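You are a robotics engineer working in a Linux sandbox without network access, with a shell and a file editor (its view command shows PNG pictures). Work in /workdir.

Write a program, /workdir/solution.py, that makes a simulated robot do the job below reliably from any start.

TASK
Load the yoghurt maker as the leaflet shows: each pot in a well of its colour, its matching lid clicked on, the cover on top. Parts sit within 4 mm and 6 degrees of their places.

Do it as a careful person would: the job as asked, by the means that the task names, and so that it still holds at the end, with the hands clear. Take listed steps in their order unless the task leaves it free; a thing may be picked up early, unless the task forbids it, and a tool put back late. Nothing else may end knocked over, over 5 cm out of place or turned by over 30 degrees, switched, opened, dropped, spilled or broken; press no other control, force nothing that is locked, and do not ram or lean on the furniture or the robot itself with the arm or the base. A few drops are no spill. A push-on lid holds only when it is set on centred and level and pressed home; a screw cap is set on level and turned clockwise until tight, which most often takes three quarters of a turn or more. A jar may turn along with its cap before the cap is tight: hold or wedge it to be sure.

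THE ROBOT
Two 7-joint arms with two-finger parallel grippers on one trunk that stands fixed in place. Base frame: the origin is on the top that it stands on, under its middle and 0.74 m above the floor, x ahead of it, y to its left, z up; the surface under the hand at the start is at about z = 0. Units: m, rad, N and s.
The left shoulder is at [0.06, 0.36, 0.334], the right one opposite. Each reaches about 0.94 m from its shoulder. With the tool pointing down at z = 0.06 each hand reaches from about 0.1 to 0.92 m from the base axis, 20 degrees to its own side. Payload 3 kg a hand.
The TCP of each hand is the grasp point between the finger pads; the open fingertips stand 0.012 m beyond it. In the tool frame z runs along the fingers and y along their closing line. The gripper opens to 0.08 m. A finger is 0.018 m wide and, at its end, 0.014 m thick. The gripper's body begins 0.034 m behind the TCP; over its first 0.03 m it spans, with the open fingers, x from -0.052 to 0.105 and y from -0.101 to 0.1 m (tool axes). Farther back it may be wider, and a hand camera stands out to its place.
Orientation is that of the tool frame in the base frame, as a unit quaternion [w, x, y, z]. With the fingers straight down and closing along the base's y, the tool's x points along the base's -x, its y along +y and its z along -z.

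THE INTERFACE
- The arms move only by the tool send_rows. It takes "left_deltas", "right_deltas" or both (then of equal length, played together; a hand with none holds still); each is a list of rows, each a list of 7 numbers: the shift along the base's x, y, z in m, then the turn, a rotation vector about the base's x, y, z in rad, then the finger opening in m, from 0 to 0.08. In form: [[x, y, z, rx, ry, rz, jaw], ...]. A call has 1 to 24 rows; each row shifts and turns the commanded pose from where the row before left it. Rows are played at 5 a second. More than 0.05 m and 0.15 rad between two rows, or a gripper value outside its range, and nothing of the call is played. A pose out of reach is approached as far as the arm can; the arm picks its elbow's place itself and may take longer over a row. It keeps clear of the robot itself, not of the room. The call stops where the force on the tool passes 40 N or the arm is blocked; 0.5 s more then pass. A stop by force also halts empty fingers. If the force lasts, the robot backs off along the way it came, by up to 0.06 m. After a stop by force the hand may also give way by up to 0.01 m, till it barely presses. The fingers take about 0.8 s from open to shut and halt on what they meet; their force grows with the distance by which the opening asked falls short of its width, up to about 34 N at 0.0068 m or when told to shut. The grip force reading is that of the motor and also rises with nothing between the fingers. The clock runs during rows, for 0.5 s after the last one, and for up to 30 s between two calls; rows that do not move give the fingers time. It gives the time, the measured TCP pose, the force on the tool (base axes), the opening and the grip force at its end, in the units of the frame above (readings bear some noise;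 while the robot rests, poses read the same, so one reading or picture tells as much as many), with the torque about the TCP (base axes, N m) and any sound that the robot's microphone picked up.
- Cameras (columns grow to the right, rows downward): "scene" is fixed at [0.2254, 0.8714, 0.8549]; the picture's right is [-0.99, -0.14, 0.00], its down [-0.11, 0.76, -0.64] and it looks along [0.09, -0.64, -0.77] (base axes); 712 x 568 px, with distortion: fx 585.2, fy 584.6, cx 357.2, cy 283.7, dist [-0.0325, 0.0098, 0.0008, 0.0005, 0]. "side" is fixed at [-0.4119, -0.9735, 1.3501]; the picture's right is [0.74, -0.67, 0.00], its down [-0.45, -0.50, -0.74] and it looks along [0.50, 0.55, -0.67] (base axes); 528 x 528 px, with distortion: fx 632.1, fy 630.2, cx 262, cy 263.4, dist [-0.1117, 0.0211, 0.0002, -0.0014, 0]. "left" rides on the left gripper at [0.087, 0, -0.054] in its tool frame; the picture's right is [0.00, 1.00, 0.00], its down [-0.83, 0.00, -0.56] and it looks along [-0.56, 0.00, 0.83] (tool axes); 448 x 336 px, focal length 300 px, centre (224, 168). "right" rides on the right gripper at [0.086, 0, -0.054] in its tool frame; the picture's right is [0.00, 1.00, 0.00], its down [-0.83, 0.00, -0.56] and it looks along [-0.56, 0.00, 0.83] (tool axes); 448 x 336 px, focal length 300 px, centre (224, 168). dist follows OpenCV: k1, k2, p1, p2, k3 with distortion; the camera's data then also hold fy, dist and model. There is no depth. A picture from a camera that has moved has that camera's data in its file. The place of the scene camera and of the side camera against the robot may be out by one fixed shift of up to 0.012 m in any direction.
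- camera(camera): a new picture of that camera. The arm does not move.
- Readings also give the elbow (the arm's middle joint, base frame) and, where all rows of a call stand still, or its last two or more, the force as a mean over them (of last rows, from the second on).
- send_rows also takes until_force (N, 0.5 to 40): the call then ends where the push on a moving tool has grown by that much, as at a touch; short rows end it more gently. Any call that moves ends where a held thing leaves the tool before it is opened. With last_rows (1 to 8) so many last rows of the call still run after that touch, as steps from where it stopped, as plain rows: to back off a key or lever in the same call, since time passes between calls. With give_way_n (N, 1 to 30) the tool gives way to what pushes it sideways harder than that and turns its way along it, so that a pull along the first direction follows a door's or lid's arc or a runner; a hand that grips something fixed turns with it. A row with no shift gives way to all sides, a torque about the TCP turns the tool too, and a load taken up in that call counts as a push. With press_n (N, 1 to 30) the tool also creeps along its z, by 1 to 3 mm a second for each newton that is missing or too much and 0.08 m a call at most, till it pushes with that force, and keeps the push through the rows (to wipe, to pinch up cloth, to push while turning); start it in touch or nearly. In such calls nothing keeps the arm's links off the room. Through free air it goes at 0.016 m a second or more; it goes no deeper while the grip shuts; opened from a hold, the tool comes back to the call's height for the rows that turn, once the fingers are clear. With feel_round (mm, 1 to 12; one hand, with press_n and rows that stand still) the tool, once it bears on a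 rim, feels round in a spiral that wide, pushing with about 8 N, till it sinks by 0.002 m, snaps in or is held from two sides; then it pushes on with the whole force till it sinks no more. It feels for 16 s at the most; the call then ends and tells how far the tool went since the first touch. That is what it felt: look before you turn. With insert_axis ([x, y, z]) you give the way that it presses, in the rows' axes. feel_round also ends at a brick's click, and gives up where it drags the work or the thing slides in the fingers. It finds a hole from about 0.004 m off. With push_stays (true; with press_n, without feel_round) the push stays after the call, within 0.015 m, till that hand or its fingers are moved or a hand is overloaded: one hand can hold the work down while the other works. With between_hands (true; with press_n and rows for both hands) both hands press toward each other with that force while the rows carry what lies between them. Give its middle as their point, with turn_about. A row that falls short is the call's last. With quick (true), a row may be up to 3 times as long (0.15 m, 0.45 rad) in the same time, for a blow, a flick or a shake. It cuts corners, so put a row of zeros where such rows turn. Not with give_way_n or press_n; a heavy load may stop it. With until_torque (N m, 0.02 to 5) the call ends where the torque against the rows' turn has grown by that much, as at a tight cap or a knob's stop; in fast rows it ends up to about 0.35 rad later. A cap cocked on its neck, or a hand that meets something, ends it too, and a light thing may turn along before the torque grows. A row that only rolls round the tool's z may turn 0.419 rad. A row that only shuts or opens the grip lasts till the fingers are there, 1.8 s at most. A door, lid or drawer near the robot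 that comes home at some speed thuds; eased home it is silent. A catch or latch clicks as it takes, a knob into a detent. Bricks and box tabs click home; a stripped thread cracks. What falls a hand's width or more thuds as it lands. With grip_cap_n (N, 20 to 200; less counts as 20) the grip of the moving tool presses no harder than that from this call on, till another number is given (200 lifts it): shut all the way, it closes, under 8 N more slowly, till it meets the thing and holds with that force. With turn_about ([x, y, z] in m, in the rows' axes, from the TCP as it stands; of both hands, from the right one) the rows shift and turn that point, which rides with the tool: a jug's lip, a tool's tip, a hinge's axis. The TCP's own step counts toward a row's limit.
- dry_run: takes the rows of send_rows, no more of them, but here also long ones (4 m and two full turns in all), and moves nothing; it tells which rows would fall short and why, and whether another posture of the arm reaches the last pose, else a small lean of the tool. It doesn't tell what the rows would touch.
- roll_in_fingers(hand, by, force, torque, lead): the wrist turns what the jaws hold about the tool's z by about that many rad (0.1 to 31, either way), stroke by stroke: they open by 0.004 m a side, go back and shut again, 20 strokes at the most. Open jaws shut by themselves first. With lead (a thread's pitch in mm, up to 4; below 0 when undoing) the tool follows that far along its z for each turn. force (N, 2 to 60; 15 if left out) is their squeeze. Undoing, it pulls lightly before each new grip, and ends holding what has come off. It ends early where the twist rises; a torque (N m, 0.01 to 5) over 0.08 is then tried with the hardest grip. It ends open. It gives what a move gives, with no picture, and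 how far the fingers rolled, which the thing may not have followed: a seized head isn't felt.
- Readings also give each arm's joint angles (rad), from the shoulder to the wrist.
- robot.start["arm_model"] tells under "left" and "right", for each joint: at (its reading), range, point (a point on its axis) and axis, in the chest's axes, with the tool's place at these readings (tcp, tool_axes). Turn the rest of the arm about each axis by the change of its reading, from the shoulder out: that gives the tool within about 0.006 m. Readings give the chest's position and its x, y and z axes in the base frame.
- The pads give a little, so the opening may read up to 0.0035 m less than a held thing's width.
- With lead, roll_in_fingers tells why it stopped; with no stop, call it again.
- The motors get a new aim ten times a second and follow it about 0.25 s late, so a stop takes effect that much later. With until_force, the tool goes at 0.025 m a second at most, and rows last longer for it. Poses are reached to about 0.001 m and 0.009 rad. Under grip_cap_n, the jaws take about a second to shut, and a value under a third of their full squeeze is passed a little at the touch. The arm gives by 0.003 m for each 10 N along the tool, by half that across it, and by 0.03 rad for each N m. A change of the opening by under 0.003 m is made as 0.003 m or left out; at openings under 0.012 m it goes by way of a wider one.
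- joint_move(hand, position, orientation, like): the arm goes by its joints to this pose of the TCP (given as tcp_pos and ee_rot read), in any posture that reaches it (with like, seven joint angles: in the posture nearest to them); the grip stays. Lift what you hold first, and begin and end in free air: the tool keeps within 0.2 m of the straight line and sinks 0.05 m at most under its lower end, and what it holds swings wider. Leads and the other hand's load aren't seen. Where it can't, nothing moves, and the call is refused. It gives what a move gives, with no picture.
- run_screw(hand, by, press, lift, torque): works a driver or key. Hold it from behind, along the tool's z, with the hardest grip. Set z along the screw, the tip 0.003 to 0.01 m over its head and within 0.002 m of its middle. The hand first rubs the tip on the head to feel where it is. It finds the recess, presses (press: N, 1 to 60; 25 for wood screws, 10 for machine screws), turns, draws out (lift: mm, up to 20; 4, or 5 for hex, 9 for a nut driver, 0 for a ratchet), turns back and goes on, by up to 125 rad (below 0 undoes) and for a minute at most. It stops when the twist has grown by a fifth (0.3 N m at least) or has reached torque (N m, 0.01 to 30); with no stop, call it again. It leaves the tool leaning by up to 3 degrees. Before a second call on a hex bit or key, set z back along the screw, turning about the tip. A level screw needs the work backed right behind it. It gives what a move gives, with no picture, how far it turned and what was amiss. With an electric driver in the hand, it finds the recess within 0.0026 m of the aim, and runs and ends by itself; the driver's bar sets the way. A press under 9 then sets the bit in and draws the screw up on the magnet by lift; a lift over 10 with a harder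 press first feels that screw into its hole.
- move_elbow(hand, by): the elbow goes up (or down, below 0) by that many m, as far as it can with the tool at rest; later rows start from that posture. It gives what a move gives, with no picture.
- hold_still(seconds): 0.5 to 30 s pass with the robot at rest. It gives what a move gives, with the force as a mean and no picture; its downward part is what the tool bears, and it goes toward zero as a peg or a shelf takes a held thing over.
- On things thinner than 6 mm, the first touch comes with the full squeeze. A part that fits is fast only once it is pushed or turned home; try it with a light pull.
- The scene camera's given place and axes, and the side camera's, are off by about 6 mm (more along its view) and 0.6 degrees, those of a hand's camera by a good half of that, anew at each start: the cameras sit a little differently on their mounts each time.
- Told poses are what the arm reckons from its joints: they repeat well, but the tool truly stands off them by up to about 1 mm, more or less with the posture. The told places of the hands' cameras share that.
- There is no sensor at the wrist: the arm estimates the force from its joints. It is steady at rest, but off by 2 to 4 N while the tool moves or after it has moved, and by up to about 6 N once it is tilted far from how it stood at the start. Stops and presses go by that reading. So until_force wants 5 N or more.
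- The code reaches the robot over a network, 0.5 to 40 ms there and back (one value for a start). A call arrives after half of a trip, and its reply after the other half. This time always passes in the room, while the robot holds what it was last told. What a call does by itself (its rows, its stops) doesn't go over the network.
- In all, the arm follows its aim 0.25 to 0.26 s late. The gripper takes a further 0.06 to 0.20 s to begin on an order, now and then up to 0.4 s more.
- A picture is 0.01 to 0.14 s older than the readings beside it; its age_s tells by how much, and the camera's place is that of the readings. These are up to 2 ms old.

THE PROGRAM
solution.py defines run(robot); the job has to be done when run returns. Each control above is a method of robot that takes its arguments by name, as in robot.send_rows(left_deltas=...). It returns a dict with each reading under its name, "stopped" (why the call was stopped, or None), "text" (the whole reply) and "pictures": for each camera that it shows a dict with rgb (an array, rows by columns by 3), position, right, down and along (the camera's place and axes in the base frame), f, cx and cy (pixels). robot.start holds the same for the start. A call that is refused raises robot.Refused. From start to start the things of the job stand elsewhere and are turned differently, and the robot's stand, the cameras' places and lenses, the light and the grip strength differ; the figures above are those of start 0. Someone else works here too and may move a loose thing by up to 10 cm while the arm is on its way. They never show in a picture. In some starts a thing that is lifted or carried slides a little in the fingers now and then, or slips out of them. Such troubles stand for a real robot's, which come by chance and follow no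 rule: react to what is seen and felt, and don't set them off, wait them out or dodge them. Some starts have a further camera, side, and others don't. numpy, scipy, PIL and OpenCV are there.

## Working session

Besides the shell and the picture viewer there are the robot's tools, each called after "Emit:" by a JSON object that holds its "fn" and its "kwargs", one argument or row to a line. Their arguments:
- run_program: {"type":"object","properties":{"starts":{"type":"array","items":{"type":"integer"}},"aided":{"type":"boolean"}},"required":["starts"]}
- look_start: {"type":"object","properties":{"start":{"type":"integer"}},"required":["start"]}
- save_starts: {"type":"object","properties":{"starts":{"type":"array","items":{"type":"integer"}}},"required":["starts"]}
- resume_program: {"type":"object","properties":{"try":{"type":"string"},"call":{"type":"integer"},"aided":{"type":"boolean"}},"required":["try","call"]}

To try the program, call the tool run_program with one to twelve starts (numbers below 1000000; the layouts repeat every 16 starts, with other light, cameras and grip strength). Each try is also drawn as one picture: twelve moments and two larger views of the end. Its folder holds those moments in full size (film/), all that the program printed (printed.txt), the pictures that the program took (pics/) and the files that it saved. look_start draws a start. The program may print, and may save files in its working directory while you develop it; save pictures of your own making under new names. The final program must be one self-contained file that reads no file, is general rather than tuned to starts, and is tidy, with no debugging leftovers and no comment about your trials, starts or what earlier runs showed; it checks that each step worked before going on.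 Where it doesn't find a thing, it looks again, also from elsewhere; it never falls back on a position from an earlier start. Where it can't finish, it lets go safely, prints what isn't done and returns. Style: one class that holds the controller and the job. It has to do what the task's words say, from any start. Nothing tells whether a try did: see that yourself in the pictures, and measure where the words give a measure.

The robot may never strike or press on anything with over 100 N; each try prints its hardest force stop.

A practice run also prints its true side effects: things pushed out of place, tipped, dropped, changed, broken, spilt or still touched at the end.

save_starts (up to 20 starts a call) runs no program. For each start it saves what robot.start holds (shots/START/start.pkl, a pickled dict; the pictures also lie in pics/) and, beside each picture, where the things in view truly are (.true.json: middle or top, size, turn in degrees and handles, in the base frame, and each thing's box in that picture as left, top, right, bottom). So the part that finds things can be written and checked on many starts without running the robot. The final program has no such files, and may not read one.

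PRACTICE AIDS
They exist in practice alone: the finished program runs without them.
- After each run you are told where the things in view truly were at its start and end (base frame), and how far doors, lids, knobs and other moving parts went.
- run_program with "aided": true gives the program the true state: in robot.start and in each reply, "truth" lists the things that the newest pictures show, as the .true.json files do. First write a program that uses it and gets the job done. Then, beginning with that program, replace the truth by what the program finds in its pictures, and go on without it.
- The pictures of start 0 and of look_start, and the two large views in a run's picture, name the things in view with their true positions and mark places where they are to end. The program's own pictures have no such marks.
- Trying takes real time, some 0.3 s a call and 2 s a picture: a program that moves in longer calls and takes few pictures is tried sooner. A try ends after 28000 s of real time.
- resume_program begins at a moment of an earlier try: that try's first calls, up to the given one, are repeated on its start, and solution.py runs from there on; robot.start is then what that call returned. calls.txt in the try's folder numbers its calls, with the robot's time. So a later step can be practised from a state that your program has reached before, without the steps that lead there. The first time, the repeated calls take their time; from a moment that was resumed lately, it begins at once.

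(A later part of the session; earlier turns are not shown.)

View /workdir/start0/pics/000_scene.png

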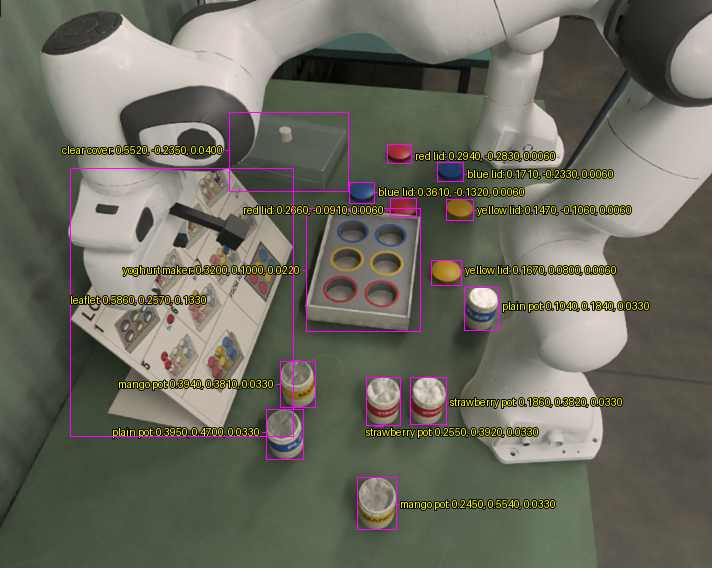

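```bash
cd /workdir && ls runs && tail -5 runs/011_start12/printed.txt; sed -n 1,60p runs/011_start7/log.txt | cut -c1-220
```

```text
002_start0
003_start0
004_start6
005_start14
006_start0
007_start1
007_start2
008_start1
008_start2
008_start3
008_start4
009_start14
010_start14
011_start10
011_start12
011_start15
011_start2
011_start7
011_start9
Setback: pot 2 a move was stopped
Setback with load 0.0438 [0.343  0.442  0.1414]
MOVED pot yellow [0.343 0.442 0.   ] 0.277 277.8 lost
MOVED pot yellow [0.343 0.442 0.   ] 0.277 308.0 scene
cpu 11.843410826
     2.8 send_ l [0.4197, 0.1718, 0.4499] w0.0800 F[-0.8, 0.5, -1.3] q[0.3, -0.5, 0.2, 2.3, 0.1, 1.4, 0.4]  
     4.9 send_ r [0.4191, -0.3285, 0.4497] w0.0800 F[0.6, -1.1, 0.1] q[0.0, -0.6, 0.1, 2.4, 0.0, 1.4, 0.1]  
     6.5 joint r [0.3751, -0.5125, 0.5568] w0.0800 F[-0.6, -1.3, 0.2] q[-0.5, -0.6, 0.0, 2.1, 0.0, 1.7, 0.0] 0.02 
     8.1 joint r [0.2292, -0.6246, 0.6548] w0.0800 F[-0.1, -0.4, 1.1] q[-1.0, -0.6, 0.0, 1.8, 0.0, 1.9, -0.0] 0.0 
     9.9 joint l [0.4896, 0.3986, 0.409] w0.0800 F[-0.6, -2.3, -0.7] q[0.3, -0.2, -0.4, 2.0, -0.1, 1.7, -0.1] 0.03 
    11.7 joint l [0.4249, 0.6205, 0.42] w0.0800 F[-0.2, 0.9, 0.2] q[0.5, 0.2, -1.0, 1.7, -0.3, 2.0, -0.6] 0.0 
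    12.4 send_ l [0.4252, 0.6201, 0.4199] w0.0800 F[-0.3, 0.9, 0.2] q[0.5, 0.1, -1.0, 1.7, -0.3, 2.0, -0.6]  
    14.1 joint l [0.425, 0.3186, 0.4196] w0.0800 F[1.4, -0.4, -0.2] q[0.7, -0.1, -0.6, 1.9, 0.0, 2.1, 0.1] 0.01 
    14.8 send_ l [0.4244, 0.3198, 0.4201] w0.0800 F[0.8, 0.1, -0.6] q[0.7, -0.1, -0.6, 1.9, 0.0, 2.1, 0.1]  
    16.8 joint l [0.38, 0.3598, 0.4197] w0.0800 F[-0.6, 0.2, 0.4] q[-0.0, -0.6, 0.0, 2.4, 0.0, 1.5, -0.0] 0.0 
    17.5 send_ l [0.3801, 0.3598, 0.4197] w0.0800 F[-0.6, 0.2, 0.3] q[-0.0, -0.6, 0.0, 2.4, 0.0, 1.5, -0.0]  
    19.6 joint l [0.3799, 0.0494, 0.4194] w0.0800 F[0.1, 0.2, 0.7] q[0.7, -0.3, -0.0, 2.1, 0.1, 1.4, 0.7] 0.01 
    20.4 send_ l [0.3801, 0.0499, 0.4195] w0.0800 F[0.2, 0.2, 0.6] q[0.7, -0.3, -0.0, 2.1, 0.1, 1.4, 0.7]  
    22.3 joint l [0.425, 0.0198, 0.4199] w0.0800 F[-1.1, 0.8, -1.2] q[0.0, 0.3, 0.6, 1.6, 0.3, 2.0, 0.7] 0.01 
    23.0 send_ l [0.425, 0.0198, 0.4198] w0.0800 F[-1.1, 0.8, -1.2] q[0.0, 0.3, 0.6, 1.6, 0.3, 2.0, 0.7]  
    24.6 joint l [0.4904, 0.3926, 0.5347] w0.0800 F[-1.0, -0.2, 1.3] q[-0.5, -0.2, 0.3, 1.7, 0.2, 1.9, 0.4] 0.03 
    26.9 joint l [0.2305, 0.6244, 0.6543] w0.0800 F[-0.1, -1.0, 1.5] q[-1.0, -0.6, -0.0, 1.8, 0.0, 1.9, 0.0] 0.0 
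    28.8 joint r [0.3893, -0.5106, 0.5349] w0.0800 F[-2.2, -1.5, 0.2] q[-0.3, -0.3, -0.1, 1.9, 0.0, 2.0, 0.1] 0.01 
    30.5 joint r [0.4245, -0.2996, 0.4199] w0.0800 F[0.4, -1.3, 0.6] q[0.3, -0.1, -0.2, 1.9, 0.1, 2.1, 0.1] 0.03 
    31.3 send_ r [0.425, -0.2999, 0.42] w0.0800 F[-1.0, -0.9, 1.1] q[0.3, -0.1, -0.2, 1.9, 0.1, 2.1, 0.1]  
    32.9 joint r [0.38, -0.2999, 0.4198] w0.0800 F[1.0, -1.8, 0.8] q[0.1, -0.6, 0.0, 2.4, 0.1, 1.5, 0.1] 0.01 
    33.6 send_ r [0.3801, -0.2998, 0.4199] w0.0800 F[1.0, -1.9, 0.8] q[0.1, -0.6, 0.0, 2.4, 0.1, 1.5, 0.1]  
    35.2 joint r [0.4383, -0.4562, 0.4012] w0.0800 F[-0.3, -0.8, -1.3] q[0.3, -0.2, -0.4, 2.1, -0.1, 1.8, -0.2] 0.03 
    36.8 joint r [0.425, -0.62, 0.4205] w0.0800 F[0.2, -0.4, -2.4] q[0.5, 0.2, -1.0, 1.7, -0.3, 2.0, -0.6] 0.02 
    37.5 send_ r [0.425, -0.6197, 0.4203] w0.0800 F[0.3, -0.4, -2.3] q[0.5, 0.2, -1.0, 1.7, -0.3, 2.0, -0.6]  
SURVEY 12
    39.3 joint r [0.4911, -0.4356, 0.305] w0.0800 F[0.7, -2.3, -0.3] q[0.7, -0.0, -0.8, 2.1, -0.2, 1.5, 0.0] 0.14 
    40.9 joint r [0.4466, -0.2359, 0.237] w0.0800 F[-0.3, -1.2, 0.4] q[0.6, -0.2, -0.2, 2.5, -0.1, 1.1, 0.7] 0.02 
    42.4 joint r [0.3301, -0.1208, 0.1895] w0.0800 F[2.3, -0.1, -0.1] q[0.6, -0.3, 0.1, 2.8, 0.0, 0.6, 1.3] 0.01 
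    43.2 send_ r [0.3302, -0.1209, 0.1895] w0.0800 F[2.4, -0.2, -0.1] q[0.6, -0.3, 0.1, 2.8, 0.0, 0.6, 1.3]  
    44.8 joint r [0.3308, -0.1203, 0.1858] w0.0800 F[1.0, -2.5, 0.3] q[0.6, -0.2, 0.2, 2.7, 0.0, 0.9, 0.6] 0.0 
    46.4 joint r [0.3297, -0.1212, 0.19] w0.0800 F[0.1, -1.2, -0.1] q[0.6, -0.0, 0.1, 2.5, 0.0, 1.2, -0.0] 0.09 
    47.1 send_ r [0.3297, -0.1212, 0.1899] w0.0800 F[-0.1, -2.2, -0.3] q[0.6, -0.0, 0.1, 2.5, 0.0, 1.2, -0.0]  
    48.7 joint r [0.333, -0.1224, 0.1859] w0.0800 F[-1.8, -1.2, 0.7] q[0.6, -0.2, 0.1, 2.7, 0.0, 0.9, -0.7] 0.06 
    50.3 joint r [0.3304, -0.1207, 0.1899] w0.0800 F[-0.6, -0.6, 0.9] q[0.8, -0.3, -0.0, 2.8, -0.0, 0.6, -1.3] 0.01 
    51.0 send_ r [0.3305, -0.1208, 0.1897] w0.0800 F[-0.6, -0.7, 0.8] q[0.8, -0.3, -0.0, 2.8, -0.0, 0.6, -1.3]  
    53.4 joint r [0.4744, -0.4207, 0.4199] w0.0800 F[0.8, 0.3, -0.2] q[-0.1, -0.5, -0.0, 2.3, -0.0, 1.3, -0.6] 0.01 
    55.6 joint r [0.2286, -0.6248, 0.6542] w0.0800 F[0.6, -1.1, 0.7] q[-1.0, -0.6, 0.0, 1.8, 0.0, 1.9, 0.0] 0.01 
    58.1 joint l [0.4927, 0.5003, 0.5249] w0.0800 F[-0.1, 0.4, 1.1] q[-0.3, -0.3, 0.0, 1.9, -0.0, 1.5, -0.4] 0.01 
    60.6 joint l [0.5605, 0.1675, 0.3615] w0.0800 F[-2.4, 0.6, 0.9] q[0.3, -0.1, 0.1, 2.1, -0.0, 1.1, -0.9] 0.05 
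    62.5 joint l [0.3293, -0.1205, 0.1899] w0.0800 F[0.6, 1.0, 0.6] q[0.9, 0.2, 0.1, 2.2, -0.0, 0.7, -1.3] 0.03 
    64.0 send_ l [0.3297, -0.1213, 0.1901] w0.0800 F[0.0, 1.0, 0.7] q[0.9, 0.2, 0.1, 2.2, -0.0, 0.7, -1.3]  
    65.7 joint l [0.3334, -0.1236, 0.1843] w0.0800 F[-0.4, -0.1, 0.8] q[1.0, 0.3, 0.1, 2.0, -0.0, 1.1, -0.6] 0.01 
    67.2 joint l [0.3297, -0.1206, 0.19] w0.0800 F[0.3, -1.6, -1.8] q[1.1, 0.5, -0.0, 1.7, 0.0, 1.4, 0.0] 0.01 
    68.0 send_ l [0.33, -0.1204, 0.1897] w0.0800 F[0.3, -1.2, -1.9] q[1.1, 0.5, -0.0, 1.7, 0.0, 1.4, -0.0]  
    69.6 joint l [0.331, -0.1252, 0.1842] w0.0800 F[-1.3, -1.9, 0.1] q[1.1, 0.3, -0.1, 2.0, 0.0, 1.1, 0.6] 0.01 
    71.2 joint l [0.3298, -0.1209, 0.1898] w0.0800 F[-1.8, 0.4, 0.1] q[1.2, 0.2, -0.2, 2.2, 0.0, 0.7, 1.3] 0.01 
    71.9 send_ l [0.3299, -0.1209, 0.1896] w0.0800 F[-1.5, 0.1, 0.5] q[1.2, 0.2, -0.2, 2.2, 0.0, 0.7, 1.3]  
PICK pot red [0.367 0.116 0.   ]
    73.1 send_ l [0.3299, -0.1209, 0.1896] w0.0720 F[-1.5, 0.0, 0.4] q[1.2, 0.2, -0.2, 2.2, 0.0, 0.7, 1.3]  
    74.5 joint l [0.3703, -0.0015, 0.1492] w0.0720 F[-2.2, -2.1, -0.2] q[1.0, 0.1, -0.2, 2.5, 0.0, 0.6, 0.8] 0.07 
    75.9 joint l [0.3668, 0.1161, 0.1161] w0.0720 F[-0.9, -1.0, 0.7] q[0.9, 0.0, -0.2, 2.8, 0.0, 0.4, 0.3] 0.16 
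GRASP left yaw 338 tilt 0 cost 0.92 cpu 0.3
    76.6 send_ l [0.3668, 0.116, 0.116] w0.0720 F[-0.9, -0.9, 0.7] q[0.9, 0.0, -0.2, 2.8, 0.0, 0.4, 0.3]  
    77.8 send_ l [0.3668, 0.116, 0.116] w0.0720 F[-1.1, -0.3, 0.9] q[0.9, 0.0, -0.2, 2.8, 0.0, 0.4, 0.3]  
    81.1 send_ l [0.3672, 0.1159, 0.0518] w0.0720 F[-0.2, 0.0, 1.9] q[0.9, 0.2, -0.1, 2.7, 0.2, 0.2, 0.1]  
    82.9 send_ l [0.3673, 0.1158, 0.0519] w0.0492 F[-0.1, 0.2, 2.6] q[0.9, 0.2, -0.1, 2.7, 0.2, 0.2, 0.1]  
    84.7 send_ l [0.3675, 0.1165, 0.1499] w0.0490 F[0.3, -1.0, -0.9] q[0.9, -0.1, -0.2, 2.8, -0.1, 0.5, 0.3]  
    87.6 send_ l [0.2904, -0.0464, 0.1489] w0.0490 F[0.3, 0.7, -0.8] q[1.1, 0.1, -0.0, 2.5, 0.0, 0.5, 0.1]  
INHAND pot [ 0.9  0.  -0. ] tilt 0 yaw 0
```

```bash
cd /workdir; grep -n "PICK lid" runs/011_start7/log.txt | head -3; awk 'NR>=60 && NR<=72' runs/011_start7/log.txt | cut -c1-200 | sed 's/q\[[^]]*\]//'; n=$(grep -n "PICK lid" runs/011_start7/log.txt | sed -n 2p | cut -d: -f1); sed -n "$n,+36p" runs/011_start7/log.txt | cut -c1-260| sed 's/q\[[^]]*\]//'; tail -22 runs/011_start7/log.txt | cut -c1-260| sed 's/q\[[^]]*\]//'
```

```text
200:PICK lid red [ 0.136 -0.07   0.   ]
232:PICK lid red [ 0.235 -0.406  0.   ]
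249:PICK lid red [ 0.4  -0.44 -0.  ]
INHAND pot [ 0.9  0.  -0. ] tilt 0 yaw 0
    88.8 send_ l [0.2905, -0.0465, 0.1497] w0.0490 F[0.3, 0.6, -1.6]   
    91.3 send_ l [0.2908, -0.0467, 0.1016] w0.0490 F[-0.4, 0.3, 0.8]   
    92.0 send_ l [0.2909, -0.0467, 0.1018] w0.0490 F[-0.4, 0.4, 0.7]   
INHAND pot [-0.5  0.2  0.1] tilt 0 yaw 0
    93.2 send_ l [0.2909, -0.0467, 0.1017] w0.0490 F[-0.4, 0.3, 0.9]   
    95.1 send_ l [0.2908, -0.0456, 0.0711] w0.0490 F[-1.8, -0.4, -0.3]   
    97.1 send_ l [0.2906, -0.0462, 0.0658] w0.0490 F[-0.5, -1.0, 2.0]   stopped in row 7 (left hand): the force on the tool changed by as much as was asked; the co
    98.0 send_ l [0.2906, -0.0462, 0.0658] w0.0621 F[-0.6, -0.9, 2.0]   
    99.1 send_ l [0.2901, -0.0462, 0.125] w0.0621 F[-2.0, -0.1, -0.9]   
    99.9 send_ l [0.2902, -0.0463, 0.1249] w0.0621 F[-1.8, -0.1, -0.8]   
WELL [('pot', [0.0, -0.0, 14.0], 0)]
PICK pot red [0.169 0.114 0.   ]
PICK lid red [ 0.235 -0.406  0.   ]
   314.0 joint l [0.5507, 0.3641, 0.3919] w0.0138 F[-2.3, 0.6, -0.8]  0.03 
   315.9 joint l [0.2292, 0.6231, 0.654] w0.0138 F[0.4, -0.8, -0.2]  0.0 
   316.9 send_ r [0.2298, -0.6244, 0.6547] w0.0743 F[1.2, -0.8, 0.7]   
   318.6 joint r [0.3775, -0.5878, 0.3499] w0.0743 F[-1.6, -1.0, 0.3]  0.0 
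   320.1 joint r [0.2844, -0.4189, 0.0971] w0.0743 F[1.3, -1.6, -0.7]  0.05 
GRASP right yaw 345 tilt 40 cost 3.00 cpu 0.4
   320.8 send_ r [0.2844, -0.4192, 0.0973] w0.0743 F[1.3, -1.5, -0.8]   
   322.0 send_ r [0.2846, -0.4192, 0.0961] w0.0743 F[0.5, -0.9, -0.3]   
   326.1 send_ r [0.2449, -0.409, 0.0168] w0.0743 F[0.5, -2.3, -0.9]   
   327.8 send_ r [0.2448, -0.4088, 0.0167] w0.0547 F[-1.1, -1.7, -0.7]   
   329.1 send_ r [0.2447, -0.4089, 0.0287] w0.0547 F[-0.8, -0.6, -1.5]   
   334.0 send_ r [0.3987, -0.4502, 0.029] w0.0547 F[-2.3, 1.0, 0.3]   
   334.9 send_ r [0.3986, -0.4504, 0.022] w0.0547 F[-2.5, -0.1, 0.3]   
   337.0 send_ r [0.3983, -0.4501, 0.0166] w0.0547 F[-0.4, -0.5, 1.3]   stopped in row 8 (right hand): the force on the tool changed by as much as was asked; the commanded pose now lies on the row's line, as far along as t
   337.9 send_ r [0.3983, -0.45, 0.0165] w0.0738 F[-0.4, -0.3, 1.1]   
   339.8 send_ r [0.3981, -0.4506, 0.1251] w0.0738 F[-1.6, -0.5, -0.4]   
PICK lid red [ 0.4  -0.44 -0.  ]
   340.9 send_ r [0.3981, -0.4506, 0.1249] w0.0738 F[-1.6, -0.5, -0.5]   
   342.5 joint r [0.4558, -0.3731, 0.1882] w0.0738 F[0.0, -2.4, -1.1]  0.05 
   344.0 joint r [0.4025, -0.4387, 0.105] w0.0738 F[1.7, 0.0, 0.3]  0.36 
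GRASP right yaw 22 tilt 10 cost 1.75 cpu 0.4
   344.8 send_ r [0.4025, -0.4387, 0.1049] w0.0738 F[1.8, 0.0, 0.4]   
   345.9 send_ r [0.4024, -0.4386, 0.1049] w0.0738 F[1.6, 0.0, -1.2]   
   350.2 send_ r [0.4026, -0.439, 0.0158] w0.0738 F[0.0, -1.2, 1.3]   
   352.0 send_ r [0.4023, -0.4388, 0.0158] w0.0554 F[-0.1, -0.1, 2.6]   
   353.8 send_ r [0.4019, -0.4391, 0.1142] w0.0554 F[0.0, 0.3, -0.4]   
   358.7 send_ r [0.3679, -0.0422, 0.1134] w0.0552 F[0.5, -1.5, -0.8]   
INHAND lid [ 0.1  0.6 -4.6] tilt 1 yaw 2
   359.9 send_ r [0.3679, -0.0423, 0.1134] w0.0552 F[0.4, -1.5, -0.7]   
   361.2 send_ r [0.3681, -0.0423, 0.096] w0.0552 F[-0.2, -0.1, 1.3]   
   362.8 send_ r [0.3682, -0.0423, 0.0925] w0.0552 F[0.5, 0.0, 1.1]   stopped in row 5 (right hand): the force on the tool changed by as much as was asked; the commanded pose now lies on the row's line, as far along as the 
lid above 0.0010997033045374444 
   363.7 send_ r [0.3682, -0.0423, 0.0924] w0.0662 F[0.5, 0.1, 0.8]   
   364.7 send_ r [0.3682, -0.042, 0.1101] w0.0662 F[0.0, -1.0, 0.9]   
   365.4 send_ r [0.3681, -0.0419, 0.11] w0.0662 F[0.0, -1.2, 0.8]   
WELL [('pot', [0.0, 0.0, 14.0], 0), ('lid', [0.0, 0.0, 72.0], 0)]
   641.6 joint r [0.5811, -0.4087, 0.1335] w0.0603 F[-0.4, -0.9, -1.4]  0.01 
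GRASP right yaw 345 tilt 0 cost 0.86 cpu 0.1
   642.3 send_ r [0.5809, -0.4088, 0.1336] w0.0603 F[-0.5, -0.9, -1.4]   
   643.5 send_ r [0.581, -0.4088, 0.1322] w0.0603 F[-0.3, -0.7, -1.0]   
   646.4 send_ r [0.5811, -0.409, 0.074] w0.0603 F[0.1, 0.5, 2.2]   
   648.3 send_ r [0.581, -0.409, 0.0729] w0.0276 F[0.6, 0.5, 1.7]   
   650.9 send_ r [0.5808, -0.4096, 0.1717] w0.0276 F[-0.6, -0.6, -4.0]   
   653.8 send_ r [0.3299, -0.12, 0.171] w0.0274 F[1.1, 0.2, -1.8]   
INHAND cover [ 0.3  0.3 -1.1] tilt 0 yaw -3
   655.0 send_ r [0.3309, -0.1215, 0.1718] w0.0274 F[0.0, 0.2, -1.4]   
   656.1 send_ r [0.3298, -0.1216, 0.1722] w0.0274 F[0.0, 0.1, -1.5]   
   659.0 send_ r [0.3294, -0.1212, 0.1142] w0.0274 F[-0.7, 0.3, -1.3]   
   661.0 send_ r [0.3301, -0.1211, 0.1104] w0.0274 F[-0.4, 0.5, -2.1]   stopped in row 7 (right hand): the force on the tool changed by as much as was asked; the commanded pose now lies on the row's line, as far along as th
cover above 0.00040021701933481285
   662.1 send_ r [0.3302, -0.1211, 0.1105] w0.0453 F[-0.1, 0.4, -0.1]   
   663.5 send_ r [0.3297, -0.1212, 0.1996] w0.0453 F[-1.2, 1.9, 0.3]   
   664.2 send_ r [0.3298, -0.1212, 0.1994] w0.0453 F[-1.2, 1.9, 0.3]   
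WELL [('pot', [0.0, -0.0, 14.0], 0), ('lid', [0.0, -0.0, 71.0], 0)]
   665.7 joint l [0.2301, 0.6242, 0.6545] w0.0145 F[-0.3, 0.0, 0.4]  0.0 
   667.7 joint r [0.4738, -0.3929, 0.4255] w0.0453 F[0.0, 1.0, 1.2]  0.01 
   669.6 joint r [0.2298, -0.625, 0.6547] w0.0453 F[0.5, -0.4, -0.7]  0.0 
cpu 8.777264847
```

```bash
cd /workdir && cat dev/t_load.py | head -60; cat dev/t_cov.py | head -50; grep -h "left the tool" runs/011_*/log.txt | cut -c1-300| sed 's/q\[[^]]*\]//'
```

```text
exec(open('/workdir/dev/off.py').read())
R={k:[] for k in('pot','lid','cover')}; ims=[]
rng=np.random.default_rng(0)
for r in RUNS:
    S=shots(r); cams=cams_for(r,S)
    for i,s in enumerate(S):
        if s['name']!='load': continue
        v=V(s,cams); T=true_things(s['truth']); L=s['load']; p,tool=tcp(s)
        ax=tool@L.axis; ln=tool@L.length
        h=make_thing(L.kind,p+tool@(L.place+rng.normal(0,1,3)*[.002,.0005,.002]),L.colour,righting(ax).T@spin(UP,np.arctan2(ln[1],ln[0])))
        t=min([t for t in T if (t.kind,t.colour)==(h.kind,h.colour)],key=lambda t:norm(t.place-h.place))
        mk=[t for t in T if t.kind=='maker']
        if not mk: continue
        mk=mk[0]; inside=[copy(o) for o in T if o.kind in RADIUS and o is not t and distance_to(mk,o.place*[1,1,0])==0]
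        sl=np.kron(np.eye(2),tool)*{'pot':[.004,.001,.004,.02,.06,0],'lid':[.004,.001,.004,.02,.06,0],'cover':[.003,.001,.003,0,0,.03]}[L.kind]
        a=refine(h,[v],sl,reach=.008)
        m=copy(mk); m.place+=rng.normal(0,.001,3)*[1,1,0]; b=refine(m,[v],[.003,.003,.0007,0,0,.01],inside+[h]*(L.kind!='cover'),reach=.005)
        if L.kind=='lid':
            tp=min([o for o in inside if o.kind=='pot'],key=lambda o:norm(o.place-h.place)); q=copy(tp); w=well_places(m); q.place[:2]=w[np.argmin(norm(w-q.place))][:2]; q.place[2]=m.place[2]+WELL_FLOOR
            c=refine(q,[v],[.001,.001,.0003,0,0,0],[o for o in inside if o is not tp]+[h,m],reach=.003); rel=(h.place-q.place)-(t.place-tp.place); show=[h,q]
        else:
            w=well_places(m); k=np.argmin(norm(w-h.place)); c=(0,0); rel=(h.place-w[k])-(t.place-well_places(mk)[k]) if L.kind=='pot' else (h.place-m.place)-(t.place-mk.place); show=[h,m]
        tilt=np.degrees(np.arccos(min(h.frame[2,2],1)))
        R[L.kind].append([*a,*b,*c,*(rel@tool*1e3),tilt-t.tilt,np.degrees(wrap(heading(h)-heading(t)))])
        if a[0]<.7 or b[0]<.7 or norm(rel[:2])>.0018 or abs(tilt-t.tilt)>2.5 or L.kind=='cover': print(r,i,L.kind,L.colour,np.round(R[L.kind][-1],2)); ims.append(draw(v,show,inside+[h],k=1))
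for k,a in R.items():
    a=np.array(a); print(k,len(a)); print(' min',a.min(0).round(2),'\n mean',a.mean(0).round(2),'\n sd',a.std(0).round(2))
mont(ims[:12],3)
exec(open('/workdir/dev/off.py').read())
ims=[]; items=[]
for r in RUNS:
    S=shots(r); cams=cams_for(r,S)
    for i,s in enumerate(S):
        if s['name']=='load' and s['load'].kind=='cover': items.append((r,[(V(x,cams),true_things(x['truth']),tcp(x)) for x in S[i-1:i+2]],s['load']))
for base in (.054,.055,.056,.057):
  KNOB_PROFILE=((.014,base),(.014,.077),(.012,.08)); E=[]
  for r,(hov,ld,fin),L in items:
    c=[t for t in hov[1] if t.kind=='cover'][0]; h=copy(c); a=refine(h,[hov[0]],[.003,.003,.0005,0,0,.02]); e=(h.place-c.place)
    t=[t for t in ld[1] if t.kind=='cover'][0]; g=copy(t); g.place=g.place+e; tool=ld[2][1]; g0=g.place.copy()
    b=refine(g,[ld[0]],np.kron(np.eye(2),tool)*[.002,.001,.004,0,0,0],reach=.005)
    E.append([a[0],*(e*1e3),b[0],*((g.place-g0)@tool*1e3),*((g.place-ld[2][0])@tool*1e3)])
  print(base,np.mean(E,0).round(2),np.std(E,0).round(2))
KNOB_PROFILE=((.014,.055),(.014,.077),(.012,.08))
for r,(hov,ld,fin),L in items:
    t=[t for t in fin[1] if t.kind=='cover'][0]; mk=[t for t in fin[1] if t.kind=='maker'][0]; ins=[o for o in fin[1] if o.kind in RADIUS]
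    m=copy(mk); a=refine(m,[fin[0]],[.003,.003,.0005,0,0,.01],ins); g=copy(t); g.place=m.place+DECK*UP; g.frame=m.frame; b=refine(g,[fin[0]],[.003,.003,.004,0,0,.03],reach=.008)
    print(r,np.round(a,2),np.round(b,2),((g.place-m.place)*1e3).round(1),((t.place-mk.place)*1e3).round(1),np.degrees([wrap(heading(g)-heading(m),np.pi),wrap(heading(t)-heading(mk),np.pi)]).round(1)); ims.append(draw(fin[0],[g,m],ins,k=1))
mont(ims,3)
    90.0 send_ l [0.3702, 0.4743, 0.1486] w0.0438 F[0.2, 2.8, 0.5]   heard: thud stopped in row 4 (left hand): the held thing left the tool; the commanded pose is now the measured one
   277.8 send_ l [0.343, 0.442, 0.1414] w0.0438 F[0.0, 1.9, -1.3]   stopped in row 4 (left hand): the held thing left the tool; the commanded pose is now the measured one
   294.6 send_ l [0.4012, 0.3994, 0.1487] w0.0440 F[1.1, 0.3, -0.2]   stopped in row 5 (left hand): the held thing left the tool; the commanded pose is now the measured one
   398.9 send_ l [0.2077, -0.154, 0.1117] w0.0453 F[-0.1, 0.3, 0.1]   stopped in row 5 (left hand): the held thing left the tool; the commanded pose is now the measured one
```

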